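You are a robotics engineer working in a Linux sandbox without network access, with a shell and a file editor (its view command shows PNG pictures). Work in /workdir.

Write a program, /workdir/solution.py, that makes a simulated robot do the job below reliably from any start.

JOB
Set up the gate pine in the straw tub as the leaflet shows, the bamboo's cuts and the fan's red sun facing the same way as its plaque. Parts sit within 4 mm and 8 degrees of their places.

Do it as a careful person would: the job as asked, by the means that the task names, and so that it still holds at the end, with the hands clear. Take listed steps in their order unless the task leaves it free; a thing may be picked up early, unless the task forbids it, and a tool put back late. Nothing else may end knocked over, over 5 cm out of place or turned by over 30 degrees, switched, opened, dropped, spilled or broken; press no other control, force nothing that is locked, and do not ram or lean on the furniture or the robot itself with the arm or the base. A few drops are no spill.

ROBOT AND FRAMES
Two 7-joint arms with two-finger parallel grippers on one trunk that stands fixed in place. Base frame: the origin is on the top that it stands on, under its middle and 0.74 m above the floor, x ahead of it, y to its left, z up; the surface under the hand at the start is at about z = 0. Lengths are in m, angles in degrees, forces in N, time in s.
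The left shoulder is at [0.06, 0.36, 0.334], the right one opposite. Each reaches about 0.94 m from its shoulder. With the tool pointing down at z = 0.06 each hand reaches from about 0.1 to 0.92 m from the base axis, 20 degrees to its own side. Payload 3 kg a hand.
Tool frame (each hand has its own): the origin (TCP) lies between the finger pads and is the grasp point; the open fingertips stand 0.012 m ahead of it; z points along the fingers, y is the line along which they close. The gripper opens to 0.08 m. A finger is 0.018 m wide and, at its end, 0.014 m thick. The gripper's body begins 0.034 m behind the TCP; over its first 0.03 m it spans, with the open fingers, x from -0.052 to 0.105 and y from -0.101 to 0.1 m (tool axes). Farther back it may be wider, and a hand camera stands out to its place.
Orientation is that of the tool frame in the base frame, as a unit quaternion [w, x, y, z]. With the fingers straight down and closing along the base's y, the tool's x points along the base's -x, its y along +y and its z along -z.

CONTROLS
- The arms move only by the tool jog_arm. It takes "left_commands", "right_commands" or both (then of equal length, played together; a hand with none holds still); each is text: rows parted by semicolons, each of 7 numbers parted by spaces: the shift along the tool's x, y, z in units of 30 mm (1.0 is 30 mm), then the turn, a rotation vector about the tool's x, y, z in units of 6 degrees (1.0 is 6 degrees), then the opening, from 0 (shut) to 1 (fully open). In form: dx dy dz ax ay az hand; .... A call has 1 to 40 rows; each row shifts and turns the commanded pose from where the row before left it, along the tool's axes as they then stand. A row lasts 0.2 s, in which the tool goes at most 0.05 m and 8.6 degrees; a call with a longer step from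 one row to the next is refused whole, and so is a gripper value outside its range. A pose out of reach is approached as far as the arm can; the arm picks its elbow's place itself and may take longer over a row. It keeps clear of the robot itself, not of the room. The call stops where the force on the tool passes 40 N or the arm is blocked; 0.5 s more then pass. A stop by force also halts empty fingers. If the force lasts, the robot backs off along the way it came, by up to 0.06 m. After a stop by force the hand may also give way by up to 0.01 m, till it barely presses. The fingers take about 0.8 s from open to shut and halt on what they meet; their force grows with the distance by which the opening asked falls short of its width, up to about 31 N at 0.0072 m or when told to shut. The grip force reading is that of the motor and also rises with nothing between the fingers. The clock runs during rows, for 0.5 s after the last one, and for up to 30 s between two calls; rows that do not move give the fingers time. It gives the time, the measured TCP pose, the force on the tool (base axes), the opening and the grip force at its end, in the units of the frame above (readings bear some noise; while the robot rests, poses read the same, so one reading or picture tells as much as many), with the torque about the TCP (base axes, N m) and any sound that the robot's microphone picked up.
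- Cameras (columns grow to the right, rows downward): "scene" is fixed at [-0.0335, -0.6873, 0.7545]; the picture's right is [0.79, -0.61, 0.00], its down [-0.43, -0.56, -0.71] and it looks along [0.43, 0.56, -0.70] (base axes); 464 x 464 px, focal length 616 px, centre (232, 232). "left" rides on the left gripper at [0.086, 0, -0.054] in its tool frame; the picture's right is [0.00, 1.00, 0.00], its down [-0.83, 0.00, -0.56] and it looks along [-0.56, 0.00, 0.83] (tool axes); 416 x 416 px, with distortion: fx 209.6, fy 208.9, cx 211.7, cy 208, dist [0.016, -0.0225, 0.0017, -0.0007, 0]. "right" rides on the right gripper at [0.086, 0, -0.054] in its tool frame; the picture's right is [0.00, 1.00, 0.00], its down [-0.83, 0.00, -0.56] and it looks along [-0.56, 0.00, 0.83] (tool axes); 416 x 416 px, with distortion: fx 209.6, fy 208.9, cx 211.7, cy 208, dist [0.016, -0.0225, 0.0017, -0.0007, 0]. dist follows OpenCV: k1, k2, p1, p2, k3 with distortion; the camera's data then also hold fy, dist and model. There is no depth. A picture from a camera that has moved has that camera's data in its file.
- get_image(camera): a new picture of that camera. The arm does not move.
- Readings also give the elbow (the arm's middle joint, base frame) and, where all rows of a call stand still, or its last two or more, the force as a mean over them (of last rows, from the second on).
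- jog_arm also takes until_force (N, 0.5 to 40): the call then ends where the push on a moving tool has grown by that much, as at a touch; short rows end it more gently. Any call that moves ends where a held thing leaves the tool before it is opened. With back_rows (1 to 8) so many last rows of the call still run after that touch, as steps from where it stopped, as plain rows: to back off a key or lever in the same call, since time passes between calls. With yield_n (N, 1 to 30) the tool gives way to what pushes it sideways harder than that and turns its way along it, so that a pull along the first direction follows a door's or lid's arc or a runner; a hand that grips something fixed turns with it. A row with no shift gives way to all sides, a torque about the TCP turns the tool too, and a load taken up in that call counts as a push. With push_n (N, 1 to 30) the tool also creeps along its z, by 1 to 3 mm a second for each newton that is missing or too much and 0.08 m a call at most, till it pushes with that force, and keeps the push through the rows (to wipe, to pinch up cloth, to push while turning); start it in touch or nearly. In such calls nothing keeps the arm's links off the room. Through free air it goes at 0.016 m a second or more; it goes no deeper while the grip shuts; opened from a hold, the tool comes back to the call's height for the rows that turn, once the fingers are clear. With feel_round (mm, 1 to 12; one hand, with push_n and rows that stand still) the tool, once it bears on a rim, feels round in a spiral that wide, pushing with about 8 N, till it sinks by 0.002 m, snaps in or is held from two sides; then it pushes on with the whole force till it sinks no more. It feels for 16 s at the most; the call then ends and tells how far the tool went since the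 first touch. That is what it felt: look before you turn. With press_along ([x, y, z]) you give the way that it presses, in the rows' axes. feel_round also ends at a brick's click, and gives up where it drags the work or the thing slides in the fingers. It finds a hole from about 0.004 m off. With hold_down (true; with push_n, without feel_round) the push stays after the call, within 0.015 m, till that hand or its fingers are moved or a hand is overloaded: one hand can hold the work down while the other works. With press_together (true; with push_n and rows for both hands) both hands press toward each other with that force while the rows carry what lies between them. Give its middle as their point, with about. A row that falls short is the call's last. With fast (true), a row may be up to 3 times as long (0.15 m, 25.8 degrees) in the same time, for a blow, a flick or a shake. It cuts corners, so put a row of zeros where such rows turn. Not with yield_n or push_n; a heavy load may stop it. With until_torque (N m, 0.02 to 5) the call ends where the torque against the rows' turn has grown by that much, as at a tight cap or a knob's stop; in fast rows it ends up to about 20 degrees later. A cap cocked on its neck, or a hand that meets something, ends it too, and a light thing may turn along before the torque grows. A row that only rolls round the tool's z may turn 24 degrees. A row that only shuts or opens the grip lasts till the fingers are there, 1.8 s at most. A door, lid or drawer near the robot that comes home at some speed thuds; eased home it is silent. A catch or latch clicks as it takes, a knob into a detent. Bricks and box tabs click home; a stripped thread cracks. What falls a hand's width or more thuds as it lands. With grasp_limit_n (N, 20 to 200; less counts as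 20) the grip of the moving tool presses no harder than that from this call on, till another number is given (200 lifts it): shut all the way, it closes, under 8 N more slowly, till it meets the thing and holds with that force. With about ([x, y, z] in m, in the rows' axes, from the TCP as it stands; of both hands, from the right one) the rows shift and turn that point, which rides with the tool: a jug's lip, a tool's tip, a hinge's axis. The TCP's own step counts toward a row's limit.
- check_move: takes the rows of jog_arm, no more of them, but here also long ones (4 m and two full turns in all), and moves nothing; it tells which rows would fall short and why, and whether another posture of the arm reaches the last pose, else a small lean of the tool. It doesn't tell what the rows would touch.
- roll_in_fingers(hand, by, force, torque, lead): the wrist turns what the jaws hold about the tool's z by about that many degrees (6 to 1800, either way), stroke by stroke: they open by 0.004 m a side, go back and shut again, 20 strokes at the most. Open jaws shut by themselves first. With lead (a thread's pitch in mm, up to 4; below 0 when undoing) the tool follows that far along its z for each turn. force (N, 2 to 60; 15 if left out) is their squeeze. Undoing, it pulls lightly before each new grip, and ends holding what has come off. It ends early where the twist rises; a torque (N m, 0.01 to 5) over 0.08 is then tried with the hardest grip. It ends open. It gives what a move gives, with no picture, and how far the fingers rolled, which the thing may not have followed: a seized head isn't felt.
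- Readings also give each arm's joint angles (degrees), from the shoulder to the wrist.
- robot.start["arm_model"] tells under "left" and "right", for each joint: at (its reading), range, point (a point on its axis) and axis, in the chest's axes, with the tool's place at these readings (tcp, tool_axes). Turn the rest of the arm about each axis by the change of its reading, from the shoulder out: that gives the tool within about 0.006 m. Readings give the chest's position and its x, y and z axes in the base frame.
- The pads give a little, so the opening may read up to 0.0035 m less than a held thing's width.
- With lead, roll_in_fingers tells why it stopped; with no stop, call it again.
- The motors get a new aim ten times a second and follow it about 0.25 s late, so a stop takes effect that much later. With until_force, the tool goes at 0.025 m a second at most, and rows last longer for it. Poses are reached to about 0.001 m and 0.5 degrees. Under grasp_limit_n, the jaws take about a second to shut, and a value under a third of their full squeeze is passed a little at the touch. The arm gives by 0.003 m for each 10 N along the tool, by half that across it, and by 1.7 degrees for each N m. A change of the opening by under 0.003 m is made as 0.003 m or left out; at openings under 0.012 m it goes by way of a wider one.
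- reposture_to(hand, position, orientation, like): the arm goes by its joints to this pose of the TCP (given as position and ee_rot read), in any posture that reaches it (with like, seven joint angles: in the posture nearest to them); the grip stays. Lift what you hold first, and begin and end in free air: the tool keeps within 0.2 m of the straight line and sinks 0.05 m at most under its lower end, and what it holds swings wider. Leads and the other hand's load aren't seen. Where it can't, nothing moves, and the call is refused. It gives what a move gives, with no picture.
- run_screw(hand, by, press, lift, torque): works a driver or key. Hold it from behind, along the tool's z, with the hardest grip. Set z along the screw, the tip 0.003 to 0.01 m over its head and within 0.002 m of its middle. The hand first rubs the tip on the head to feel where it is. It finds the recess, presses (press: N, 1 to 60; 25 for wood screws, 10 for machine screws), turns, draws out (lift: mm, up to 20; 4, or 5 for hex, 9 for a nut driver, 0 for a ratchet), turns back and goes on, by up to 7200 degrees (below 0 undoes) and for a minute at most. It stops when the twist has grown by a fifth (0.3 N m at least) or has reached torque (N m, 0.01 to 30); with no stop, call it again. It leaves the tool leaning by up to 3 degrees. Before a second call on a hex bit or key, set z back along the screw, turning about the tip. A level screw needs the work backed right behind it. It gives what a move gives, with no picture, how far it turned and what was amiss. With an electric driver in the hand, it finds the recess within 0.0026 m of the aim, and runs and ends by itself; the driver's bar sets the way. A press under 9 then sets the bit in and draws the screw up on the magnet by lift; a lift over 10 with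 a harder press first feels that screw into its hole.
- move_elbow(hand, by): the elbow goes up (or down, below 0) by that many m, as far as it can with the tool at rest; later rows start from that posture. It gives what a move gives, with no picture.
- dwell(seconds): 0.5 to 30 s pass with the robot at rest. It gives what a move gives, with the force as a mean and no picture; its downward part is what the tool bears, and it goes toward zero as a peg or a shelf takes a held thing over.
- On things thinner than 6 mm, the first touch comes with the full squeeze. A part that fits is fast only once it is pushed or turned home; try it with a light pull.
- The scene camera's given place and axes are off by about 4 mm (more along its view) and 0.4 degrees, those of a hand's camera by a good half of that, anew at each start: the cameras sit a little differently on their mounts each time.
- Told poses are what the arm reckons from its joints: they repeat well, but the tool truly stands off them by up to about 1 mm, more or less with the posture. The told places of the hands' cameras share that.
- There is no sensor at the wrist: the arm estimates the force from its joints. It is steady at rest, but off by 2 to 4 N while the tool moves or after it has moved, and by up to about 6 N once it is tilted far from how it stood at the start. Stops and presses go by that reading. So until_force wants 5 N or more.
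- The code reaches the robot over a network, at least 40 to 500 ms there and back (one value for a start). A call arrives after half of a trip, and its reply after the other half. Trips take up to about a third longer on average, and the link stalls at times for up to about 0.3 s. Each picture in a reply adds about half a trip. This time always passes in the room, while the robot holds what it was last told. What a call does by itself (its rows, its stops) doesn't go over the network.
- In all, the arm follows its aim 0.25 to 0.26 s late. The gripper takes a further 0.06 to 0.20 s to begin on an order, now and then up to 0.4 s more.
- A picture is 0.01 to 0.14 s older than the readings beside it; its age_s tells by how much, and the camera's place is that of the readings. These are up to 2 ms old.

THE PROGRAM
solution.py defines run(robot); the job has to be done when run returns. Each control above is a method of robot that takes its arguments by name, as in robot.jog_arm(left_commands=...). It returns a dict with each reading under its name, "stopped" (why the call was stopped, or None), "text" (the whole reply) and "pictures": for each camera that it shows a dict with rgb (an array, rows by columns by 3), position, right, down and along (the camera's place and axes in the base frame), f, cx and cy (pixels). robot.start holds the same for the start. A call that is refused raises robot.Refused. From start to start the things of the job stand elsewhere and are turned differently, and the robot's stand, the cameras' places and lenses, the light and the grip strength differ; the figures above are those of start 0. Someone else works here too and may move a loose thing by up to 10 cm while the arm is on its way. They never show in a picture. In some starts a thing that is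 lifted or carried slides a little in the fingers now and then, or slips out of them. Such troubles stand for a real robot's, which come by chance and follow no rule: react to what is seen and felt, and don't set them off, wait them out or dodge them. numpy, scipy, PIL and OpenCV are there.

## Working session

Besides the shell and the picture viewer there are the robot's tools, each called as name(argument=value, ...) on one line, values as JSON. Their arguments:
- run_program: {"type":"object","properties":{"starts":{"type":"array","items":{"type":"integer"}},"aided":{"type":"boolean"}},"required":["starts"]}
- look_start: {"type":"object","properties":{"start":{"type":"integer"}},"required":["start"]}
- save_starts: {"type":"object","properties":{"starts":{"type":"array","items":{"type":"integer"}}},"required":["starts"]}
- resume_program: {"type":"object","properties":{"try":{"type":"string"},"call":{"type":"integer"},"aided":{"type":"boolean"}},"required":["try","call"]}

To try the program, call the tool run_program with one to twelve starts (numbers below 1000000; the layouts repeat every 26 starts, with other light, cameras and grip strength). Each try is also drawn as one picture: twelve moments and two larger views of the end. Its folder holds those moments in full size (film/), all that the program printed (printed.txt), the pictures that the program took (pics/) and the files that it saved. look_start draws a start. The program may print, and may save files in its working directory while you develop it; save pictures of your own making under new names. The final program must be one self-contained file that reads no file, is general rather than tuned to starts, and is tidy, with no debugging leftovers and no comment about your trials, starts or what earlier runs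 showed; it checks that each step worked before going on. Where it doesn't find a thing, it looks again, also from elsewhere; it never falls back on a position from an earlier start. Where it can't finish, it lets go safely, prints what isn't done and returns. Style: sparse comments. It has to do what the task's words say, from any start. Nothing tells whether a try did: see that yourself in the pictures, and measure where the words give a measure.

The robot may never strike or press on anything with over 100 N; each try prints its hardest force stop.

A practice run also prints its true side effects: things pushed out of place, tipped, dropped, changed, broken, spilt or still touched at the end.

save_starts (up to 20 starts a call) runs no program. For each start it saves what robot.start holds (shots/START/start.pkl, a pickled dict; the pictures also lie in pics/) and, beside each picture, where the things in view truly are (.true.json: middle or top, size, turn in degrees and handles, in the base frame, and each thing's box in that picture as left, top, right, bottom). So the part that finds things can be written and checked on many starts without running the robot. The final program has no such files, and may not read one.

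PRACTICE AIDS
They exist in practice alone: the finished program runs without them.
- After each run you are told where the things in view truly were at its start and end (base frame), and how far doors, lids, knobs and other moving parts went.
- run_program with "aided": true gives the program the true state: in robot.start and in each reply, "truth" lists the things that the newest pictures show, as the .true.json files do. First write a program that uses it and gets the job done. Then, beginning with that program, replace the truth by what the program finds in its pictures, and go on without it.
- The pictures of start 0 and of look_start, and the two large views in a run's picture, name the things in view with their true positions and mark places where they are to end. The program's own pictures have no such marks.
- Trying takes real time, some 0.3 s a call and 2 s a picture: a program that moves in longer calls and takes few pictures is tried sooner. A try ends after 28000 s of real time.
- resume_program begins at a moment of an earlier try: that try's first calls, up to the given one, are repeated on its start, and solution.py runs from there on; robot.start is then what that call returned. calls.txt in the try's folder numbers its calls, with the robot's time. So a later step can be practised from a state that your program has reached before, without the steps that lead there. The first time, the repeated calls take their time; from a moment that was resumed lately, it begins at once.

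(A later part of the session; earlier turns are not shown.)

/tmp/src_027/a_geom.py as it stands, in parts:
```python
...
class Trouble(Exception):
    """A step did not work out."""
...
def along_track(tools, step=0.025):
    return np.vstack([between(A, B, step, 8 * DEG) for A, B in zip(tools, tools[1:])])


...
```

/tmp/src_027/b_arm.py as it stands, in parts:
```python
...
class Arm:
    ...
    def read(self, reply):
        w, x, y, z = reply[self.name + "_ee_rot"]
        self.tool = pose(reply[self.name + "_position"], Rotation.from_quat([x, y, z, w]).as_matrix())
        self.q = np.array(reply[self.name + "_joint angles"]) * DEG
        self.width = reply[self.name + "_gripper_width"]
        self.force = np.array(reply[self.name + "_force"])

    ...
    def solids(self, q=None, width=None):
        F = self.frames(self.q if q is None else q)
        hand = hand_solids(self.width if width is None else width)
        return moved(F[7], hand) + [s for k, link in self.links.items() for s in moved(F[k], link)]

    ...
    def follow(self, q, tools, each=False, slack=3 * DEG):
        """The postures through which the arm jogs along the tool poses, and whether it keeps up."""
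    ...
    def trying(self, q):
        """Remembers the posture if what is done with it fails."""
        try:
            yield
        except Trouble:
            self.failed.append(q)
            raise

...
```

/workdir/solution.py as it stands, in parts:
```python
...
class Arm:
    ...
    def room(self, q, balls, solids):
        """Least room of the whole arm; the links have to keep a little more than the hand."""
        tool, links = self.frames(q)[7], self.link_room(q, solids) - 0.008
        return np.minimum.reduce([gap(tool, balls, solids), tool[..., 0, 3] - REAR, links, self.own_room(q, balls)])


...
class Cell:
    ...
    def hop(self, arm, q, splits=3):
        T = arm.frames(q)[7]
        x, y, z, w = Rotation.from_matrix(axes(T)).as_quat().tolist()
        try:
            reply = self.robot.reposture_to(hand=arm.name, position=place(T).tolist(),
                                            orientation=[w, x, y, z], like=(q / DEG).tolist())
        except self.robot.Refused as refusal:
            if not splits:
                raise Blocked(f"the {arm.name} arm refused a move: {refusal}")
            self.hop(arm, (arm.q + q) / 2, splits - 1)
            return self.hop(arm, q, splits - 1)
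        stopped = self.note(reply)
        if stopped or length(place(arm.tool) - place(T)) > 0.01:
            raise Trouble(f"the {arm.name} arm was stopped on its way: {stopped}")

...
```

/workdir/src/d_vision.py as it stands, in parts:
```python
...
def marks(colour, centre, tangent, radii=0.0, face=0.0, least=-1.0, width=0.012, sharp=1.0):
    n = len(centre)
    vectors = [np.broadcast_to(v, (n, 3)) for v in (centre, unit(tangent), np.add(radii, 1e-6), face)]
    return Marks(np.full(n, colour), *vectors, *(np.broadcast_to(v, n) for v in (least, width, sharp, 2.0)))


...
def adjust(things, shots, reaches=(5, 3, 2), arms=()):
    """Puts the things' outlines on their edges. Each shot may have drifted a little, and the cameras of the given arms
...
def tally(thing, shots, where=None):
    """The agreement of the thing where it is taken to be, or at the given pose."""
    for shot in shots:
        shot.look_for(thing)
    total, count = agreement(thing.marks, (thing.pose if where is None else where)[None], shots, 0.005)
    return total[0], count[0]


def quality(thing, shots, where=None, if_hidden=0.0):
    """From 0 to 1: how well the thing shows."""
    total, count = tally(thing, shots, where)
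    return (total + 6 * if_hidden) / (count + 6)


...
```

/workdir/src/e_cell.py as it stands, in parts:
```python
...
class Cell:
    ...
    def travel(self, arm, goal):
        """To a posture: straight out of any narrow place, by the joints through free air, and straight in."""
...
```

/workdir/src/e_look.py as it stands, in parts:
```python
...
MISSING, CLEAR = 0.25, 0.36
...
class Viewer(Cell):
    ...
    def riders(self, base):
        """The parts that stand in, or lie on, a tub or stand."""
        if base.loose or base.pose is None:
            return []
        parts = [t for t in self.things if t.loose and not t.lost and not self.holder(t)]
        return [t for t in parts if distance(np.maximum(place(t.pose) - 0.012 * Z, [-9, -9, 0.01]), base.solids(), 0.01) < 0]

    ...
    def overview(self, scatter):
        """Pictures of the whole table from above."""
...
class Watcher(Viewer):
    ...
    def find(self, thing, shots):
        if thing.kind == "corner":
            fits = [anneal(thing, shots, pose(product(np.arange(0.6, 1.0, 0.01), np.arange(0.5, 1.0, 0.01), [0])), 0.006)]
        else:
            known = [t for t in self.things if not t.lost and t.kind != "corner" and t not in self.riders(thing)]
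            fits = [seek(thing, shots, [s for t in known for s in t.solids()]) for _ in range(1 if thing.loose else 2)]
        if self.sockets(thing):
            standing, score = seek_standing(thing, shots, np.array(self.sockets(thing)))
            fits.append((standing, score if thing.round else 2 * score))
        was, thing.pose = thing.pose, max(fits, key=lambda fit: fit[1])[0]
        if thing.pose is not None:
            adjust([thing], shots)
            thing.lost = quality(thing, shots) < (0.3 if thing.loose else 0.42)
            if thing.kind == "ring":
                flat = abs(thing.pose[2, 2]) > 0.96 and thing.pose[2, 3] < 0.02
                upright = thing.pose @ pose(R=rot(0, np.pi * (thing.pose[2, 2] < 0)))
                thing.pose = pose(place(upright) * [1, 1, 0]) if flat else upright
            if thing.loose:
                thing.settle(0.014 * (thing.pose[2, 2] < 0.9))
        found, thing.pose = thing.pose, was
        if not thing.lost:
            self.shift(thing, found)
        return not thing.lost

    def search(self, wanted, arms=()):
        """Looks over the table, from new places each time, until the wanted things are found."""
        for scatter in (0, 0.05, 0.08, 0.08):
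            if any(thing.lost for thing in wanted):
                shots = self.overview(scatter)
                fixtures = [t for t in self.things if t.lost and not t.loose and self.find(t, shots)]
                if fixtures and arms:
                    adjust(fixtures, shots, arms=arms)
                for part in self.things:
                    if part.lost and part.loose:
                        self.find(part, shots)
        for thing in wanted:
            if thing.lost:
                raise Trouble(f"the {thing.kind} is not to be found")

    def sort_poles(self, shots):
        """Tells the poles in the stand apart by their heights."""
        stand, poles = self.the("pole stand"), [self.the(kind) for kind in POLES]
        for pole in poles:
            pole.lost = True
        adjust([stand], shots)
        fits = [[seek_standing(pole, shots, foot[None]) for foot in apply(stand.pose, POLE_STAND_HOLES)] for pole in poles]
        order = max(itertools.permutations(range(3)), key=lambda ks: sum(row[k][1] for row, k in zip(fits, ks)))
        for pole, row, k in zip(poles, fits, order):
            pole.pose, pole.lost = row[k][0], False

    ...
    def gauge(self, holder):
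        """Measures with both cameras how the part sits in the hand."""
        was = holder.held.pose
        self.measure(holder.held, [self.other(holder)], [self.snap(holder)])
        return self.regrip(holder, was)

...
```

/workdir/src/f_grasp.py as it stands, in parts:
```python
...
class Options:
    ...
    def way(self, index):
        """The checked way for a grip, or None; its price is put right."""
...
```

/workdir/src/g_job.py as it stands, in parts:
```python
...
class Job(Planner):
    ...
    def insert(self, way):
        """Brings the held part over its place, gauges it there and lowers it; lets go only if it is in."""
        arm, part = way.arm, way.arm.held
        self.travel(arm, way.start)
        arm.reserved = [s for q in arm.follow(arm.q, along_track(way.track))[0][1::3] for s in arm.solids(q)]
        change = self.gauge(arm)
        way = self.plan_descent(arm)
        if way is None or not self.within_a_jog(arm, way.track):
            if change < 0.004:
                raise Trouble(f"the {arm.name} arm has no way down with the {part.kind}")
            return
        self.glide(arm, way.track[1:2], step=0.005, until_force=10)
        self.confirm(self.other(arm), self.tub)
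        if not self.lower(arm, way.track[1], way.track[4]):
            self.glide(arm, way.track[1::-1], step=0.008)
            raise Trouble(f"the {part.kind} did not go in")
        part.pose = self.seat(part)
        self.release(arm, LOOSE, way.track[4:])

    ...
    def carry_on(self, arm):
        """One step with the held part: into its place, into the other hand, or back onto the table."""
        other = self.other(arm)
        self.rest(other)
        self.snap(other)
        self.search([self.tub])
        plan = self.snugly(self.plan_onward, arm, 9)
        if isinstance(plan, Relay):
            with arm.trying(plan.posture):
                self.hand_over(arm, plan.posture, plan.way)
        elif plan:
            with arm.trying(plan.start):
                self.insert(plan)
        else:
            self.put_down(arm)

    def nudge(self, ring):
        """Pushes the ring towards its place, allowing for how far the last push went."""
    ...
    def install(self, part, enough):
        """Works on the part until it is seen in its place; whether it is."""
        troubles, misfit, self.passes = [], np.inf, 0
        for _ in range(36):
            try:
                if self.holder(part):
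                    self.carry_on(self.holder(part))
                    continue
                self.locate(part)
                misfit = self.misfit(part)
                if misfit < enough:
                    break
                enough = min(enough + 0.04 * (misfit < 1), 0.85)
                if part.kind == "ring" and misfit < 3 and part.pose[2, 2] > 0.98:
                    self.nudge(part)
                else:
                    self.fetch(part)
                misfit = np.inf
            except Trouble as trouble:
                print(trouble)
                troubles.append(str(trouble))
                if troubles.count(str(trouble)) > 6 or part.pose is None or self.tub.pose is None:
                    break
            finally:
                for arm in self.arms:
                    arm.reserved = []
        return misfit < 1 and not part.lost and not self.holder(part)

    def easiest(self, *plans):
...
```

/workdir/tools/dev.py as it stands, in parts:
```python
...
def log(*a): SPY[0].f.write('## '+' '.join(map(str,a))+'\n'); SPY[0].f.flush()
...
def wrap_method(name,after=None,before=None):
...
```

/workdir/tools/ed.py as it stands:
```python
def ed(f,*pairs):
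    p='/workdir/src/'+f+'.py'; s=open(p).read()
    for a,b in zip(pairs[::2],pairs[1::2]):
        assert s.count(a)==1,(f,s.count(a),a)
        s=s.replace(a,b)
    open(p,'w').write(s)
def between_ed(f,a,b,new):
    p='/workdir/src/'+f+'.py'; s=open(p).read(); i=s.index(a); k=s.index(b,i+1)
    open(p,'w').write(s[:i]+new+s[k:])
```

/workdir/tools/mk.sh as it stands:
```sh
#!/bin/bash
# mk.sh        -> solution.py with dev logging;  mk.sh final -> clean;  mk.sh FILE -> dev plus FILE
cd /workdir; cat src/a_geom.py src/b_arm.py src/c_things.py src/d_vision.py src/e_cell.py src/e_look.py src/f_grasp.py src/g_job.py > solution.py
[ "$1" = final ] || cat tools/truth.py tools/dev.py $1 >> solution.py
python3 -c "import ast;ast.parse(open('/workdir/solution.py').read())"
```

```bash
cd /workdir; cat > /tmp/e1.py <<'EOF'
exec(open('/workdir/tools/ed.py').read())
ed('e_look','''            thing.lost = quality(thing, shots) < (0.3 if thing.loose else 0.42)
''','''            little_seen = not thing.loose and tally(thing, shots)[0] < 0.4 * len(thing.marks.centre)
            thing.lost = little_seen or quality(thing, shots) < (0.3 if thing.loose else 0.42)
''')
between_ed('e_look','    def search(self','    def sort_poles','''    def look_over(self, scatter, arms=(), doubtful=()):
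        """Seeks all that is lost, and those of the doubtful things that do not show where they are taken to be."""
        shots = self.overview(scatter)
        for thing in doubtful:
            thing.lost = thing.lost or quality(thing, shots, if_hidden=1) < CLEAR
        fixtures = [t for t in self.things if t.lost and not t.loose and self.find(t, shots)]
        if fixtures and arms:
            adjust(fixtures, shots, arms=arms)
        for part in self.things:
            if part.lost and part.loose:
                self.find(part, shots)

    def search(self, wanted, arms=()):
        """Looks over the table, from new places each time, until the wanted things are found."""
        for scatter in (0, 0.05, 0.08, 0.08):
            if any(thing.lost for thing in wanted):
                self.look_over(scatter, arms)
        for thing in wanted:
            if thing.lost:
                raise Trouble(f"the {thing.kind} is not to be found")

    def resurvey(self):
        sure = [self.tub, *self.riders(self.tub), self.left.held, self.right.held]
        with suppress(Trouble):
            self.look_over(0.05, doubtful=[t for t in self.things if t not in sure])

''')
ed('g_job','''                    break
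            finally:
                for arm in self.arms:
                    arm.reserved = []
''','''                    break
                if troubles.count(str(trouble)) == 3:
                    self.resurvey()
''','''        self.travel(arm, way.start)
        arm.reserved = [s for q in arm.follow(arm.q, along_track(way.track))[0][1::3] for s in arm.solids(q)]
        change = self.gauge(arm)
''','''        self.travel(arm, way.start)
        arm.reserved = [s for q in arm.follow(arm.q, along_track(way.track))[0][1::3] for s in arm.solids(q)]
        change = self.gauge(arm)
''','''        elif plan:
            with arm.trying(plan.start):
                self.insert(plan)
''','''        elif plan:
            try:
                with arm.trying(plan.start):
                    self.insert(plan)
            finally:
                arm.reserved = []
''')
EOF
python3 /tmp/e1.py; sed -n 75,243p src/b_arm.py
```

```text
        T, out = pose(self.shoulder), []
        for k, offset in enumerate(JOINT_OFFSETS):
            T = T @ pose(offset, rot(1, q[..., k]) if k % 2 else rot(2, self.side * q[..., k]))
            out.append(T)
        return out + [T @ pose(WRIST_TO_TCP * Z)]

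    def solids(self, q=None, width=None):
        F = self.frames(self.q if q is None else q)
        hand = hand_solids(self.width if width is None else width)
        return moved(F[7], hand) + [s for k, link in self.links.items() for s in moved(F[k], link)]

    def slack(self, q):
        """How far the joints are from their ends and the elbow from being stretched."""
        ends = np.minimum(q - self.limits[0], self.limits[1] - q).min(-1)
        return np.minimum(ends, q[..., 3] - 35 * DEG)

    def postures(self, tools, step=9 * DEG):
        """Postures that reach the tool poses, and for each the index of its pose."""
        last = np.arange(self.limits[0, 6] + 10 * DEG, self.limits[1, 6] - 8 * DEG, step)
        index = np.repeat(np.arange(len(tools)), len(last))
        q7 = np.tile(last, len(tools))
        R6 = axes(tools)[index] @ rot(2, -self.side * q7)
        d = place(tools)[index] - WRIST_TO_TCP * R6[..., 2] - R6 @ JOINT_OFFSETS[6] - self.shoulder
        upper, fore = JOINT_OFFSETS[3], JOINT_OFFSETS[4]
        with np.errstate(invalid="ignore"):
            cosine = (length(d) ** 2 - upper @ upper - fore @ fore) / (2 * length(upper) * length(fore))
            q4 = np.arccos(cosine) + angle_between(upper, fore)
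            d4, d6 = rot(1, -q4) @ upper + fore, np.einsum("nij,ni->nj", R6, d)
            swing = np.arccos(d4[:, 2] / np.hypot(d6[:, 0], d6[:, 2]))
        out = []
        for wrist, shoulder in product((1, -1), (1, -1)):
            q6 = wrap(wrist * swing - np.arctan2(d6[:, 0], d6[:, 2]))
            d5 = np.einsum("nij,nj->ni", rot(1, q6), d6)
            q5 = wrap(np.arctan2(0, d4[:, 0]) - np.arctan2(d5[:, 1], d5[:, 0]))
            R3 = R6 @ rot(1, -q6) @ rot(2, -q5) @ rot(1, -q4)
            q1 = np.arctan2(shoulder * R3[:, 1, 2], shoulder * R3[:, 0, 2])
            q2 = shoulder * np.arccos(np.clip(R3[:, 2, 2], -1, 1))
            q3 = np.arctan2(shoulder * R3[:, 2, 1], -shoulder * R3[:, 2, 0])
            out.append(np.c_[self.side * q1, q2, self.side * q3, q4, self.side * q5, q6, q7])
        q, index = np.vstack(out), np.tile(index, 4)
        good = (self.slack(q) > 5 * DEG) & (abs(q[:, 0]) < 120 * DEG) & (abs(q[:, 2]) < 125 * DEG)
        return q[good], index[good]

    def jacobian(self, q):
        F = self.frames(q)
        turn = np.stack([T[..., :3, 1] if k % 2 else self.side * T[..., :3, 2] for k, T in enumerate(F[:7])], -2)
        lever = place(F[7])[..., None, :] - np.stack([place(T) for T in F[:7]], -2)
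        return F[7], flip(np.concatenate([np.cross(turn, lever), turn], -1))

    def follow(self, q, tools, each=False, slack=3 * DEG):
        """The postures through which the arm jogs along the tool poses, and whether it keeps up."""
        out, good = [], []
        for goal in tools:
            for _ in range(2):
                T, J = self.jacobian(q)
                error = np.concatenate([place(goal) - place(T), to_vector(axes(goal) @ flip(axes(T)))], -1)
                q = q + (flip(J) @ np.linalg.solve(J @ flip(J) + 1e-5 * np.eye(6), error[..., None]))[..., 0]
            good.append((length(error) < 0.006) & (self.slack(q) > slack))
            out.append(q)
        return np.array(out), np.array(good) if each else np.all(good, axis=0)

    def ease(self, q):
        """From 0 to 1: how freely the tool can move on from these postures."""
        J = self.jacobian(q)[1]
        least = np.sqrt(np.maximum(np.linalg.eigvalsh(J @ flip(J))[..., 0], 0))
        upright = (q[..., 1] + 85 * DEG) / (25 * DEG)
        return np.clip(np.minimum.reduce([least / 0.1, self.slack(q) / (20 * DEG), upright]), 0, 1)

    def price(self, q):
        """Awkward postures cost more, and so do those like the ones in which something failed."""
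        price = 0.3 * joint_distance(q, REST) + 3 * (1 - self.ease(q))
        T = self.frames(q)[7]
        for bad in self.failed:
            B = self.frames(bad)[7]
            apart = length(place(T) - place(B)) / 0.08 + length(axes(T) - axes(B)).sum(-1) / 1.5
            price += 3 * np.maximum(1 - joint_distance(q, bad) / 0.6, 0) + 3 * np.maximum(1 - apart, 0)
        return price

    @contextmanager
    def trying(self, q):
        """Remembers the posture if what is done with it fails."""
        try:
            yield
        except Trouble:
            self.failed.append(q)
            raise

    def link_room(self, q, solids):
        F = self.frames(q)
        rooms = [gap(F[k], balls, solids) + 0.02 * (k == 0) for k, balls in self.link_balls.items()]
        return np.min(rooms, axis=0)

    def own_room(self, q, balls):
        """Room between what rides on the tool and the arm's own links."""
        F = self.frames(q)
        rooms = [gap(F[7], balls, self.base)] + [gap(F[k], self.link_balls[k], self.base) for k in (4, 5)]
        rooms += [gap(inverse(F[k]) @ F[7], balls, self.links[k]) for k in (0, 2, 3)]
        rooms += [gap(inverse(F[0]) @ F[k], self.link_balls[k], self.links[0]) for k in (4, 5)]
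        front = balls[balls[:, 2] > -0.1]
        rooms.append(gap(inverse(F[4]) @ F[7], front, self.links[4]) + 0.01)
        return np.min(rooms, axis=0)

    def room(self, q, balls, solids):
        """Least room of the whole arm; the links have to keep a little more than the hand."""
        tool, links = self.frames(q)[7], self.link_room(q, solids) - 0.008
        return np.minimum.reduce([gap(tool, balls, solids), tool[..., 0, 3] - REAR, links, self.own_room(q, balls)])


def joint_distance(a, b):
    return length((a - b) * JOINT_WEIGHTS)


def joint_path(arm, start, goal, balls, solids, margin):
    """Corners of a clear path in joint space, or None."""
    ends = np.array([start, goal])
    tight = arm.room(ends, balls, solids) - 0.002

    def free_share(a, b):
        t = np.linspace(0, 1, int(joint_distance(a, b) / 0.03) + 2)
        q = a + t[:, None] * (b - a)
        need = np.minimum(margin, (tight + 0.04 * joint_distance(q[:, None], ends)).min(1))
        blocked = np.flatnonzero(arm.room(q, balls, solids) < need)
        return t[max(blocked[0] - 2, 0)] if len(blocked) else 1.0

    def grow(tree, target):
        nodes, parents = tree
        near = int(np.argmin(joint_distance(np.array(nodes), target)))
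        share = free_share(nodes[near], target)
        if share > 0:
            nodes.append(nodes[near] + share * (target - nodes[near]))
            parents.append(near)
        return share

    def branch(tree):
        out, k = [], len(tree[0]) - 1
        while k >= 0:
            out.append(tree[0][k])
            k = tree[1][k]
        return out

    def targets():
        """Postures to grow towards, and for which tree: first those the arm came by, then ever wilder ones."""
        yield from itertools.product(arm.trail[:-7:-1], (0, 1))
        for spread, count in ((0.2, 24), (0.3, 24), (0.4, 40), (0.6, 60), (1.0, 80)):
            q = RNG.dirichlet([1, 1, 1], 1000) @ np.array([start, goal, REST]) + RNG.normal(size=(1000, 7)) * spread
            x, y, z = place(arm.frames(q)[7]).T
            q = q[(arm.ease(q) > 0.7) & ((x > 0.15) & (abs(y) < 0.6) & (z < 0.7) | (spread == 1))]
            q = q[arm.room(q, balls, solids) > margin + 0.005]
            yield from zip(q[np.argsort(joint_distance(q[:, None], ends).sum(1))][:2 * count:2], itertools.cycle((0, 1)))
            for side in (0, 1) * 2:
                q = RNG.choice(trees[side][0], 300) + RNG.normal(size=(300, 7)) * 0.25
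                q = q[(arm.ease(q) > 0.5) & (arm.room(q, balls, solids) > margin)]
                yield from zip(q[np.argsort(joint_distance(q, REST))[:16:2]], itertools.repeat(side))

    if free_share(start, goal) == 1:
        return [goal]
    trees = ([start], [-1]), ([goal], [-1])
    for target, side in targets():
        one, other = trees[side], trees[1 - side]
        if grow(one, target) > 0 and grow(other, one[0][-1]) == 1:
            path = branch(trees[0])[::-1] + branch(trees[1])[1:]
            out, k = [], 0
            while k < len(path) - 1:
                k = next((j for j in range(len(path) - 1, k + 1, -1) if free_share(path[k], path[j]) == 1), k + 1)
                out.append(path[k])
            return out
    return None
```

```bash
cd /workdir; sed -n 1,45p src/a_geom.py
```

```text
"""Sets up the gate pine: poles, rope ring, pine sprigs, then fan, cabbage and berries."""
import itertools
from collections import namedtuple
from contextlib import contextmanager, suppress

import cv2
import numpy as np
from scipy.spatial.transform import Rotation

RNG = np.random.default_rng(1)
DEG = np.pi / 180
X, Y, Z = np.eye(3)


class Trouble(Exception):
    """A step did not work out."""


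class Blocked(Trouble):
    """An arm has no way to where it should go."""


# ---------------------------------------------------------------- geometry

def unit(v):
    return v / (np.linalg.norm(v, axis=-1, keepdims=True) + 1e-12)


def length(v):
    return np.linalg.norm(v, axis=-1)


def rot(axis, angle):
    angle = np.asarray(angle, float)
    i, j = (axis + 1) % 3, (axis + 2) % 3
    R = np.zeros(angle.shape + (3, 3))
    R[..., axis, axis] = 1
    R[..., i, i] = R[..., j, j] = np.cos(angle)
    R[..., j, i] = np.sin(angle)
    R[..., i, j] = -R[..., j, i]
    return R


def pose(p=(0, 0, 0), R=np.eye(3)):
    p = np.asarray(p, float)
```

```bash
cd /workdir; cat > /tmp/e1.py <<'EOF'
exec(open('/workdir/tools/ed.py').read())
ed('a_geom','''    """An arm has no way to where it should go."""
''','''    """An arm has no way to where it should go."""


class Bump(Trouble):
    """An arm met something where there should have been room."""
''')
ed('e_cell','raise Trouble(f"the {arm.name} arm was stopped on its way','raise Bump(f"the {arm.name} arm was stopped on its way')
ed('g_job','''                if troubles.count(str(trouble)) == 3:
''','''                if isinstance(trouble, Bump) or troubles.count(str(trouble)) == 3:
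''')
EOF
python3 /tmp/e1.py; cat >> tools/dev.py <<'EOF'
wrap_method('resurvey',None,lambda c: log('PRINT resurvey'))
EOF
tools/mk.sh; python3 -m pyflakes solution.py 2>/dev/null | head
```

```text
(no output)
```

run_program(starts=[208,210,211,213,214,215,217,218,219,221,223,225], aided=true)

```text
start 208: the program ran to its end; ended at 2132 s after 899 calls; force stops 0; side effects: none; picture: runs/030_start208/film.png
truly, at the start (base frame, m): straw tub middle [0.263, -0.027, 0.038], turned -76.0 degrees; tall bamboo pole middle [0.372, 0.279, 0.125], turned -87.0 degrees; medium bamboo pole middle [0.343, 0.232, 0.108], turned -162.0 degrees; short bamboo pole middle [0.401, 0.326, 0.09], turned -102.0 degrees; straw rope ring middle [0.167, 0.196, 0.007], turned -1.0 degrees; pine sprig middle [0.454, -0.173, 0.019], turned 171.0 degrees; pine sprig middle [0.343, -0.402, 0.019], turned -90.0 degrees; berry sprig middle [0.579, -0.237, 0.018], turned 39.0 degrees; ornamental cabbage middle [0.456, -0.041, 0.014], turned -151.0 degrees; gold fan middle [0.36, -0.32, 0.069], turned -115.0 degrees; leaflet middle [0.646, 0.116, 0.133], turned -84.0 degrees; pole stand middle [0.372, 0.279, 0.02], turned -122.0 degrees; sprig stand middle [0.32, -0.25, 0.021], turned -90.0 degrees; twine ball middle [0.66, -0.51, 0.035], turned -90.0 degrees
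truly, at the end (base frame, m): straw tub middle [0.322, -0.051, 0.038], turned -75.0 degrees; tall bamboo pole middle [0.346, -0.044, 0.147], turned -75.0 degrees; medium bamboo pole middle [0.311, -0.037, 0.13], turned -76.0 degrees; short bamboo pole middle [0.319, -0.07, 0.112], turned -75.0 degrees; straw rope ring middle [0.326, -0.05, 0.082], turned -5.0 degrees; pine sprig middle [0.331, 0.019, 0.108], turned -15.0 degrees; pine sprig middle [0.366, -0.108, 0.108], turned 97.0 degrees; berry sprig middle [0.272, -0.004, 0.091], turned -15.0 degrees; ornamental cabbage middle [0.258, -0.068, 0.078], turned -120.0 degrees; gold fan middle [0.301, -0.116, 0.093], turned -75.0 degrees
the right arm refused a move: it found no way there; nothing moved
the right arm has no way down with the short pole
the berry slipped out of the right hand
The gate pine is set up.

start 210: the program ran to its end; ended at 1670 s after 715 calls; force stops 0; side effects: none; picture: runs/030_start210/film.png
truly, at the start (base frame, m): straw tub middle [0.25, 0.015, 0.038], turned -171.0 degrees; tall bamboo pole middle [0.443, 0.173, 0.125], turned -69.0 degrees; medium bamboo pole middle [0.43, 0.12, 0.108], turned -144.0 degrees; short bamboo pole middle [0.457, 0.226, 0.09], turned -84.0 degrees; straw rope ring middle [0.117, 0.204, 0.007], turned 85.0 degrees; pine sprig middle [0.042, -0.206, 0.019], turned 130.0 degrees; pine sprig middle [0.359, -0.439, 0.019], turned 92.0 degrees; berry sprig middle [0.509, -0.033, 0.018], turned 57.0 degrees; ornamental cabbage middle [0.077, -0.105, 0.014], turned 35.0 degrees; gold fan middle [0.36, -0.32, 0.069], turned -115.0 degrees; leaflet middle [0.687, 0.016, 0.133], turned -90.0 degrees; sprig stand middle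 [0.32, -0.25, 0.021], turned -90.0 degrees; twine ball middle [0.66, -0.51, 0.035], turned -90.0 degrees; pole stand middle [0.443, 0.173, 0.02], turned -104.0 degrees
truly, at the end (base frame, m): straw tub middle [0.25, 0.015, 0.038], turned -171.0 degrees; tall bamboo pole middle [0.255, -0.01, 0.147], turned -172.0 degrees; medium bamboo pole middle [0.266, 0.025, 0.13], turned -171.0 degrees; short bamboo pole middle [0.232, 0.019, 0.112], turned -173.0 degrees; straw rope ring middle [0.251, 0.012, 0.082], turned -79.0 degrees; pine sprig middle [0.32, -0.002, 0.108], turned -134.0 degrees; pine sprig middle [0.189, -0.022, 0.108], turned 132.0 degrees; berry sprig middle [0.302, 0.062, 0.091], turned 159.0 degrees; ornamental cabbage middle [0.24, 0.08, 0.078], turned -12.0 degrees; gold fan middle [0.188, 0.042, 0.093], turned -172.0 degrees
The gate pine is set up.

start 211: the program ran to its end; ended at 1462 s after 668 calls; force stops 0; side effects: none; picture: runs/030_start211/film.png
truly, at the start (base frame, m): straw tub middle [0.422, 0.146, 0.038], turned 101.0 degrees; tall bamboo pole middle [0.445, 0.407, 0.125], turned -66.0 degrees; medium bamboo pole middle [0.434, 0.353, 0.108], turned -141.0 degrees; short bamboo pole middle [0.455, 0.461, 0.09], turned -81.0 degrees; straw rope ring middle [0.263, 0.323, 0.007], turned -97.0 degrees; pine sprig middle [0.148, -0.075, 0.019], turned 24.0 degrees; pine sprig middle [0.14, 0.165, 0.019], turned 180.0 degrees; ornamental cabbage middle [0.464, -0.165, 0.014], turned -24.0 degrees; gold fan middle [0.36, -0.17, 0.069], turned -115.0 degrees; pole stand middle [0.445, 0.407, 0.02], turned -101.0 degrees; leaflet middle [0.646, 0.249, 0.133], turned -91.0 degrees; sprig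 stand middle [0.32, -0.1, 0.021], turned -90.0 degrees; clay flower pot middle [0.66, 0.68, 0.07], turned -90.0 degrees
truly, at the end (base frame, m): straw tub middle [0.422, 0.146, 0.038], turned 101.0 degrees; tall bamboo pole middle [0.398, 0.142, 0.147], turned 103.0 degrees; medium bamboo pole middle [0.433, 0.131, 0.13], turned 102.0 degrees; short bamboo pole middle [0.427, 0.165, 0.112], turned 101.0 degrees; straw rope ring middle [0.42, 0.147, 0.082], turned -6.0 degrees; pine sprig middle [0.384, 0.207, 0.108], turned -38.0 degrees; pine sprig middle [0.41, 0.079, 0.108], turned 180.0 degrees; berry sprig middle [0.468, 0.098, 0.091], turned -126.0 degrees; ornamental cabbage middle [0.488, 0.159, 0.078], turned 88.0 degrees; gold fan middle [0.448, 0.209, 0.093], turned 102.0 degrees
The gate pine is set up.

start 213: the program ran to its end; ended at 1924 s after 724 calls; force stops 0; side effects: none; picture: runs/030_start213/film.png
truly, at the start (base frame, m): straw tub middle [0.339, 0.07, 0.038], turned -178.0 degrees; tall bamboo pole middle [0.39, 0.288, 0.125], turned -54.0 degrees; medium bamboo pole middle [0.391, 0.233, 0.108], turned -129.0 degrees; short bamboo pole middle [0.39, 0.343, 0.09], turned -69.0 degrees; straw rope ring middle [0.102, 0.172, 0.007], turned -175.0 degrees; pine sprig middle [0.073, -0.15, 0.019], turned -1.0 degrees; pine sprig middle [0.392, -0.276, 0.019], turned 19.0 degrees; berry sprig middle [0.391, -0.118, 0.018], turned 41.0 degrees; ornamental cabbage middle [0.158, -0.09, 0.014], turned -23.0 degrees; gold fan middle [0.31, -0.27, 0.069], turned -115.0 degrees; pole stand middle [0.39, 0.288, 0.02], turned -89.0 degrees; leaflet middle [0.573, -0.001, 0.133], turned -89.0 degrees;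 clay flower pot middle [0.61, 0.58, 0.07], turned -90.0 degrees; twine ball middle [0.61, -0.46, 0.035], turned -90.0 degrees
truly, at the end (base frame, m): straw tub middle [0.339, 0.07, 0.038], turned -178.0 degrees; tall bamboo pole middle [0.341, 0.045, 0.147], turned -178.0 degrees; medium bamboo pole middle [0.355, 0.078, 0.13], turned -177.0 degrees; short bamboo pole middle [0.323, 0.078, 0.112], turned -177.0 degrees; straw rope ring middle [0.34, 0.068, 0.082], turned -77.0 degrees; pine sprig middle [0.275, 0.04, 0.108], turned 148.0 degrees; pine sprig middle [0.406, 0.046, 0.108], turned -108.0 degrees; berry sprig middle [0.396, 0.109, 0.091], turned -43.0 degrees; ornamental cabbage middle [0.336, 0.136, 0.078], turned -13.0 degrees; gold fan middle [0.281, 0.105, 0.093], turned -178.0 degrees
The gate pine is set up.

start 214: the program ran to its end; ended at 1779 s after 693 calls; force stops 0; side effects: none; picture: runs/030_start214/film.png
truly, at the start (base frame, m): straw tub middle [0.382, 0.012, 0.038], turned -91.0 degrees; tall bamboo pole middle [0.366, 0.278, 0.125], turned -77.0 degrees; medium bamboo pole middle [0.346, 0.227, 0.108], turned -152.0 degrees; short bamboo pole middle [0.387, 0.329, 0.09], turned -92.0 degrees; straw rope ring middle [0.135, 0.156, 0.007], turned 25.0 degrees; pine sprig middle [0.2, 0.08, 0.019], turned 22.0 degrees; pine sprig middle [0.444, -0.312, 0.019], turned 162.0 degrees; berry sprig middle [0.447, -0.151, 0.018], turned -176.0 degrees; ornamental cabbage middle [0.149, -0.151, 0.014], turned -156.0 degrees; gold fan middle [0.341, -0.29, 0.069], turned -122.0 degrees; leaflet middle [0.636, -0.033, 0.133], turned -80.0 degrees; pole stand middle [0.366, 0.278, 0.02], turned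 -112.0 degrees; sprig stand middle [0.31, -0.216, 0.021], turned -97.0 degrees; clay flower pot middle [0.66, 0.53, 0.07], turned -90.0 degrees; twine ball middle [0.66, -0.51, 0.035], turned -90.0 degrees
truly, at the end (base frame, m): straw tub middle [0.382, 0.012, 0.038], turned -91.0 degrees; tall bamboo pole middle [0.407, 0.012, 0.147], turned -91.0 degrees; medium bamboo pole middle [0.375, 0.03, 0.13], turned -91.0 degrees; short bamboo pole middle [0.374, -0.005, 0.112], turned -91.0 degrees; straw rope ring middle [0.385, 0.012, 0.082], turned 37.0 degrees; pine sprig middle [0.408, -0.054, 0.108], turned -167.0 degrees; pine sprig middle [0.408, 0.076, 0.108], turned -65.0 degrees; berry sprig middle [0.346, 0.07, 0.091], turned -60.0 degrees; ornamental cabbage middle [0.315, 0.012, 0.078], turned 34.0 degrees; gold fan middle [0.345, -0.045, 0.093], turned -91.0 degrees
The gate pine is set up.

start 215: the program ran to its end; ended at 1772 s after 778 calls; force stops 1, the hardest at 40 N; side effects: none; picture: runs/030_start215/film.png
truly, at the start (base frame, m): straw tub middle [0.347, 0.09, 0.038], turned -90.0 degrees; tall bamboo pole middle [0.432, 0.366, 0.125], turned -81.0 degrees; medium bamboo pole middle [0.408, 0.316, 0.108], turned -156.0 degrees; short bamboo pole middle [0.456, 0.415, 0.09], turned -96.0 degrees; straw rope ring middle [0.216, 0.345, 0.007], turned -62.0 degrees; pine sprig middle [0.465, 0.084, 0.019], turned 17.0 degrees; pine sprig middle [0.11, -0.178, 0.019], turned -45.0 degrees; berry sprig middle [0.228, 0.186, 0.018], turned 0.0 degrees; ornamental cabbage middle [0.521, -0.274, 0.014], turned -15.0 degrees; gold fan middle [0.36, -0.22, 0.069], turned -115.0 degrees; leaflet middle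 [0.658, 0.097, 0.133], turned -91.0 degrees; pole stand middle [0.432, 0.366, 0.02], turned -116.0 degrees; twine ball middle [0.66, -0.41, 0.035], turned -90.0 degrees; sprig stand middle [0.32, -0.15, 0.021], turned -90.0 degrees
truly, at the end (base frame, m): straw tub middle [0.347, 0.09, 0.038], turned -90.0 degrees; tall bamboo pole middle [0.371, 0.09, 0.147], turned -91.0 degrees; medium bamboo pole middle [0.339, 0.107, 0.13], turned -90.0 degrees; short bamboo pole middle [0.339, 0.072, 0.112], turned -90.0 degrees; straw rope ring middle [0.35, 0.091, 0.082], turned 78.0 degrees; pine sprig middle [0.374, 0.025, 0.108], turned -155.0 degrees; pine sprig middle [0.376, 0.157, 0.108], turned -56.0 degrees; berry sprig middle [0.31, 0.147, 0.091], turned -128.0 degrees; ornamental cabbage middle [0.281, 0.09, 0.078], turned 117.0 degrees; gold fan middle [0.31, 0.032, 0.093], turned -90.0 degrees
no view of the cabbage
The gate pine is set up.

start 217: the program ran to its end; ended at 1708 s after 792 calls; force stops 0; side effects: none; picture: runs/030_start217/film.png
truly, at the start (base frame, m): straw tub middle [0.337, 0.18, 0.038], turned -92.0 degrees; tall bamboo pole middle [0.455, 0.456, 0.125], turned -60.0 degrees; medium bamboo pole middle [0.45, 0.402, 0.108], turned -135.0 degrees; short bamboo pole middle [0.46, 0.511, 0.09], turned -75.0 degrees; straw rope ring middle [0.323, 0.378, 0.007], turned -89.0 degrees; pine sprig middle [0.177, 0.296, 0.019], turned 178.0 degrees; pine sprig middle [0.179, -0.011, 0.019], turned -154.0 degrees; berry sprig middle [0.483, 0.21, 0.018], turned 11.0 degrees; ornamental cabbage middle [0.087, 0.146, 0.014], turned 79.0 degrees; twine ball middle [0.66, -0.31, 0.035], turned -90.0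 degrees; pole stand middle [0.455, 0.456, 0.02], turned -95.0 degrees; clay flower pot middle [0.66, 0.73, 0.07], turned -90.0 degrees
truly, at the end (base frame, m): straw tub middle [0.337, 0.18, 0.038], turned -92.0 degrees; tall bamboo pole middle [0.362, 0.179, 0.147], turned -93.0 degrees; medium bamboo pole middle [0.329, 0.196, 0.13], turned -90.0 degrees; short bamboo pole middle [0.328, 0.163, 0.112], turned -95.0 degrees; straw rope ring middle [0.339, 0.178, 0.082], turned -136.0 degrees; pine sprig middle [0.361, 0.113, 0.108], turned 55.0 degrees; pine sprig middle [0.366, 0.245, 0.108], turned -27.0 degrees; berry sprig middle [0.3, 0.237, 0.091], turned 13.0 degrees; ornamental cabbage middle [0.269, 0.182, 0.078], turned 122.0 degrees; gold fan middle [0.296, 0.124, 0.093], turned -93.0 degrees
The gate pine is set up.

start 218: the program ran to its end; ended at 1763 s after 732 calls; force stops 0; side effects: none; picture: runs/030_start218/film.png
truly, at the start (base frame, m): straw tub middle [0.415, 0.067, 0.038], turned -1.0 degrees; tall bamboo pole middle [0.423, 0.329, 0.125], turned -31.0 degrees; medium bamboo pole middle [0.445, 0.278, 0.108], turned -106.0 degrees; short bamboo pole middle [0.401, 0.379, 0.09], turned -46.0 degrees; straw rope ring middle [0.211, 0.271, 0.007], turned -132.0 degrees; pine sprig middle [0.208, -0.227, 0.018], turned 154.0 degrees; pine sprig middle [0.351, -0.318, 0.019], turned 120.0 degrees; berry sprig middle [0.165, 0.106, 0.018], turned 127.0 degrees; ornamental cabbage middle [0.222, -0.114, 0.015], turned -149.0 degrees; gold fan middle [0.36, -0.22, 0.069], turned -115.0 degrees; pole stand middle [0.423, 0.329, 0.02], turned -66.0 degrees; leaflet middle [0.663, 0.121, 0.133], turned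 -86.0 degrees; twine ball middle [0.66, -0.41, 0.035], turned -90.0 degrees; sprig stand middle [0.32, -0.15, 0.021], turned -90.0 degrees
truly, at the end (base frame, m): straw tub middle [0.415, 0.067, 0.038], turned -1.0 degrees; tall bamboo pole middle [0.416, 0.092, 0.147], turned -1.0 degrees; medium bamboo pole middle [0.397, 0.059, 0.13], turned -1.0 degrees; short bamboo pole middle [0.432, 0.059, 0.112], turned -1.0 degrees; straw rope ring middle [0.415, 0.07, 0.082], turned 89.0 degrees; pine sprig middle [0.481, 0.093, 0.108], turned 131.0 degrees; pine sprig middle [0.351, 0.097, 0.108], turned 76.0 degrees; berry sprig middle [0.357, 0.031, 0.091], turned 75.0 degrees; ornamental cabbage middle [0.414, 0.001, 0.078], turned -166.0 degrees; gold fan middle [0.471, 0.029, 0.093], turned -1.0 degrees
The gate pine is set up.

start 219: the program ran to its end; ended at 1667 s after 734 calls; force stops 0; side effects: none; picture: runs/030_start219/film.png
truly, at the start (base frame, m): straw tub middle [0.359, 0.016, 0.038], turned -87.0 degrees; tall bamboo pole middle [0.424, 0.234, 0.125], turned -76.0 degrees; medium bamboo pole middle [0.404, 0.182, 0.108], turned -151.0 degrees; short bamboo pole middle [0.444, 0.285, 0.09], turned -91.0 degrees; straw rope ring middle [0.168, 0.177, 0.007], turned 125.0 degrees; pine sprig middle [0.459, -0.136, 0.019], turned 115.0 degrees; pine sprig middle [0.161, -0.192, 0.019], turned 167.0 degrees; berry sprig middle [0.132, 0.006, 0.018], turned 143.0 degrees; ornamental cabbage middle [0.414, -0.221, 0.037], turned -94.0 degrees; gold fan middle [0.399, -0.346, 0.069], turned -104.0 degrees; clay flower pot middle [0.66, 0.53, 0.07], turned -90.0 degrees; pole stand middle [0.424, 0.234, 0.02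], turned -111.0 degrees; leaflet middle [0.654, 0.013, 0.133], turned -92.0 degrees; twine ball middle [0.66, -0.51, 0.035], turned -90.0 degrees; sprig stand middle [0.347, -0.285, 0.021], turned -79.0 degrees
truly, at the end (base frame, m): straw tub middle [0.359, 0.016, 0.038], turned -87.0 degrees; tall bamboo pole middle [0.383, 0.017, 0.147], turned -87.0 degrees; medium bamboo pole middle [0.35, 0.033, 0.13], turned -88.0 degrees; short bamboo pole middle [0.351, -0.001, 0.112], turned -88.0 degrees; straw rope ring middle [0.361, 0.017, 0.082], turned 133.0 degrees; pine sprig middle [0.389, -0.048, 0.108], turned -163.0 degrees; pine sprig middle [0.382, 0.084, 0.108], turned -15.0 degrees; berry sprig middle [0.319, 0.072, 0.091], turned -4.0 degrees; ornamental cabbage middle [0.292, 0.013, 0.078], turned 74.0 degrees; gold fan middle [0.325, -0.042, 0.093], turned -87.0 degrees
The gate pine is set up.

start 221: the program ran to its end; ended at 1679 s after 716 calls; force stops 0; side effects: none; picture: runs/030_start221/film.png
truly, at the start (base frame, m): straw tub middle [0.38, 0.01, 0.038], turned -95.0 degrees; tall bamboo pole middle [0.411, 0.25, 0.125], turned -30.0 degrees; medium bamboo pole middle [0.435, 0.2, 0.108], turned -105.0 degrees; short bamboo pole middle [0.388, 0.299, 0.09], turned -45.0 degrees; straw rope ring middle [0.132, 0.154, 0.007], turned -30.0 degrees; pine sprig middle [0.142, -0.185, 0.019], turned -162.0 degrees; pine sprig middle [0.502, -0.295, 0.019], turned 4.0 degrees; berry sprig middle [0.154, 0.061, 0.018], turned -93.0 degrees; ornamental cabbage middle [0.401, -0.181, 0.037], turned 124.0 degrees; gold fan middle [0.36, -0.32, 0.069], turned -115.0 degrees; leaflet middle [0.65, 0.06,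 0.133], turned -86.0 degrees; twine ball middle [0.66, -0.51, 0.035], turned -90.0 degrees; pole stand middle [0.411, 0.25, 0.02], turned -65.0 degrees; clay flower pot middle [0.66, 0.53, 0.07], turned -90.0 degrees; sprig stand middle [0.32, -0.25, 0.021], turned -90.0 degrees
truly, at the end (base frame, m): straw tub middle [0.38, 0.01, 0.038], turned -95.0 degrees; tall bamboo pole middle [0.405, 0.008, 0.147], turned -96.0 degrees; medium bamboo pole middle [0.374, 0.028, 0.13], turned -93.0 degrees; short bamboo pole middle [0.371, -0.007, 0.112], turned -96.0 degrees; straw rope ring middle [0.382, 0.01, 0.082], turned -47.0 degrees; pine sprig middle [0.414, 0.074, 0.108], turned -106.0 degrees; pine sprig middle [0.401, -0.058, 0.108], turned -139.0 degrees; berry sprig middle [0.348, 0.072, 0.091], turned 9.0 degrees; ornamental cabbage middle [0.313, 0.016, 0.078], turned -79.0 degrees; gold fan middle [0.337, -0.043, 0.093], turned -95.0 degrees
The gate pine is set up.

start 223: the program ran to its end; ended at 1590 s after 651 calls; force stops 0; side effects: none; picture: runs/030_start223/film.png
truly, at the start (base frame, m): straw tub middle [0.386, 0.111, 0.038], turned 6.0 degrees; tall bamboo pole middle [0.403, 0.354, 0.125], turned -65.0 degrees; medium bamboo pole middle [0.394, 0.3, 0.108], turned -140.0 degrees; short bamboo pole middle [0.412, 0.409, 0.09], turned -80.0 degrees; straw rope ring middle [0.132, 0.2, 0.007], turned -95.0 degrees; pine sprig middle [0.153, 0.063, 0.019], turned 66.0 degrees; pine sprig middle [0.143, -0.169, 0.018], turned -157.0 degrees; berry sprig middle [0.143, -0.082, 0.017], turned 96.0 degrees; ornamental cabbage middle [0.515, -0.059, 0.014], turned -38.0 degrees; gold fan middle [0.36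, -0.22, 0.069], turned -115.0 degrees; pole stand middle [0.403, 0.354, 0.02], turned -100.0 degrees; leaflet middle [0.621, 0.232, 0.133], turned -86.0 degrees; clay flower pot middle [0.66, 0.63, 0.07], turned -90.0 degrees; sprig stand middle [0.32, -0.15, 0.021], turned -90.0 degrees
truly, at the end (base frame, m): straw tub middle [0.386, 0.111, 0.038], turned 6.0 degrees; tall bamboo pole middle [0.383, 0.135, 0.147], turned 6.0 degrees; medium bamboo pole middle [0.371, 0.101, 0.13], turned 4.0 degrees; short bamboo pole middle [0.404, 0.105, 0.112], turned 1.0 degrees; straw rope ring middle [0.385, 0.115, 0.082], turned 47.0 degrees; pine sprig middle [0.318, 0.131, 0.108], turned 107.0 degrees; pine sprig middle [0.449, 0.144, 0.108], turned -29.0 degrees; berry sprig middle [0.332, 0.068, 0.091], turned 77.0 degrees; ornamental cabbage middle [0.393, 0.044, 0.078], turned 164.0 degrees; gold fan middle [0.447, 0.08, 0.093], turned 5.0 degrees
The gate pine is set up.

start 225: the program ran to its end; ended at 2052 s after 789 calls; force stops 1, the hardest at 40 N; side effects: none; picture: runs/030_start225/film.png
truly, at the start (base frame, m): straw tub middle [0.381, -0.023, 0.038], turned 5.0 degrees; tall bamboo pole middle [0.316, 0.198, 0.125], turned -44.0 degrees; medium bamboo pole middle [0.327, 0.144, 0.108], turned -119.0 degrees; short bamboo pole middle [0.305, 0.252, 0.09], turned -59.0 degrees; straw rope ring middle [0.163, 0.162, 0.007], turned 116.0 degrees; pine sprig middle [0.147, -0.018, 0.019], turned 114.0 degrees; pine sprig middle [0.15, -0.098, 0.019], turned -30.0 degrees; berry sprig middle [0.246, -0.114, 0.018], turned -61.0 degrees; ornamental cabbage middle [0.421, -0.261, 0.015], turned 72.0 degrees;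 gold fan middle [0.321, -0.325, 0.069], turned -113.0 degrees; twine ball middle [0.61, -0.51, 0.035], turned -90.0 degrees; leaflet middle [0.604, -0.011, 0.133], turned -91.0 degrees; pole stand middle [0.316, 0.198, 0.02], turned -79.0 degrees; clay flower pot middle [0.61, 0.53, 0.07], turned -90.0 degrees
truly, at the end (base frame, m): straw tub middle [0.381, -0.023, 0.038], turned 5.0 degrees; tall bamboo pole middle [0.378, 0.003, 0.147], turned 6.0 degrees; medium bamboo pole middle [0.365, -0.032, 0.13], turned 7.0 degrees; short bamboo pole middle [0.398, -0.029, 0.112], turned 6.0 degrees; straw rope ring middle [0.382, -0.019, 0.082], turned 124.0 degrees; pine sprig middle [0.313, -0.002, 0.108], turned 34.0 degrees; pine sprig middle [0.444, 0.011, 0.108], turned -4.0 degrees; berry sprig middle [0.327, -0.066, 0.091], turned -26.0 degrees; ornamental cabbage middle [0.387, -0.09, 0.078], turned 40.0 degrees; gold fan middle [0.442, -0.054, 0.093], turned 6.0 degrees
the left arm was stopped on its way: stopped (left hand): the force on the tool passed its limit at 
no clear way for the right arm
The gate pine is set up.
```

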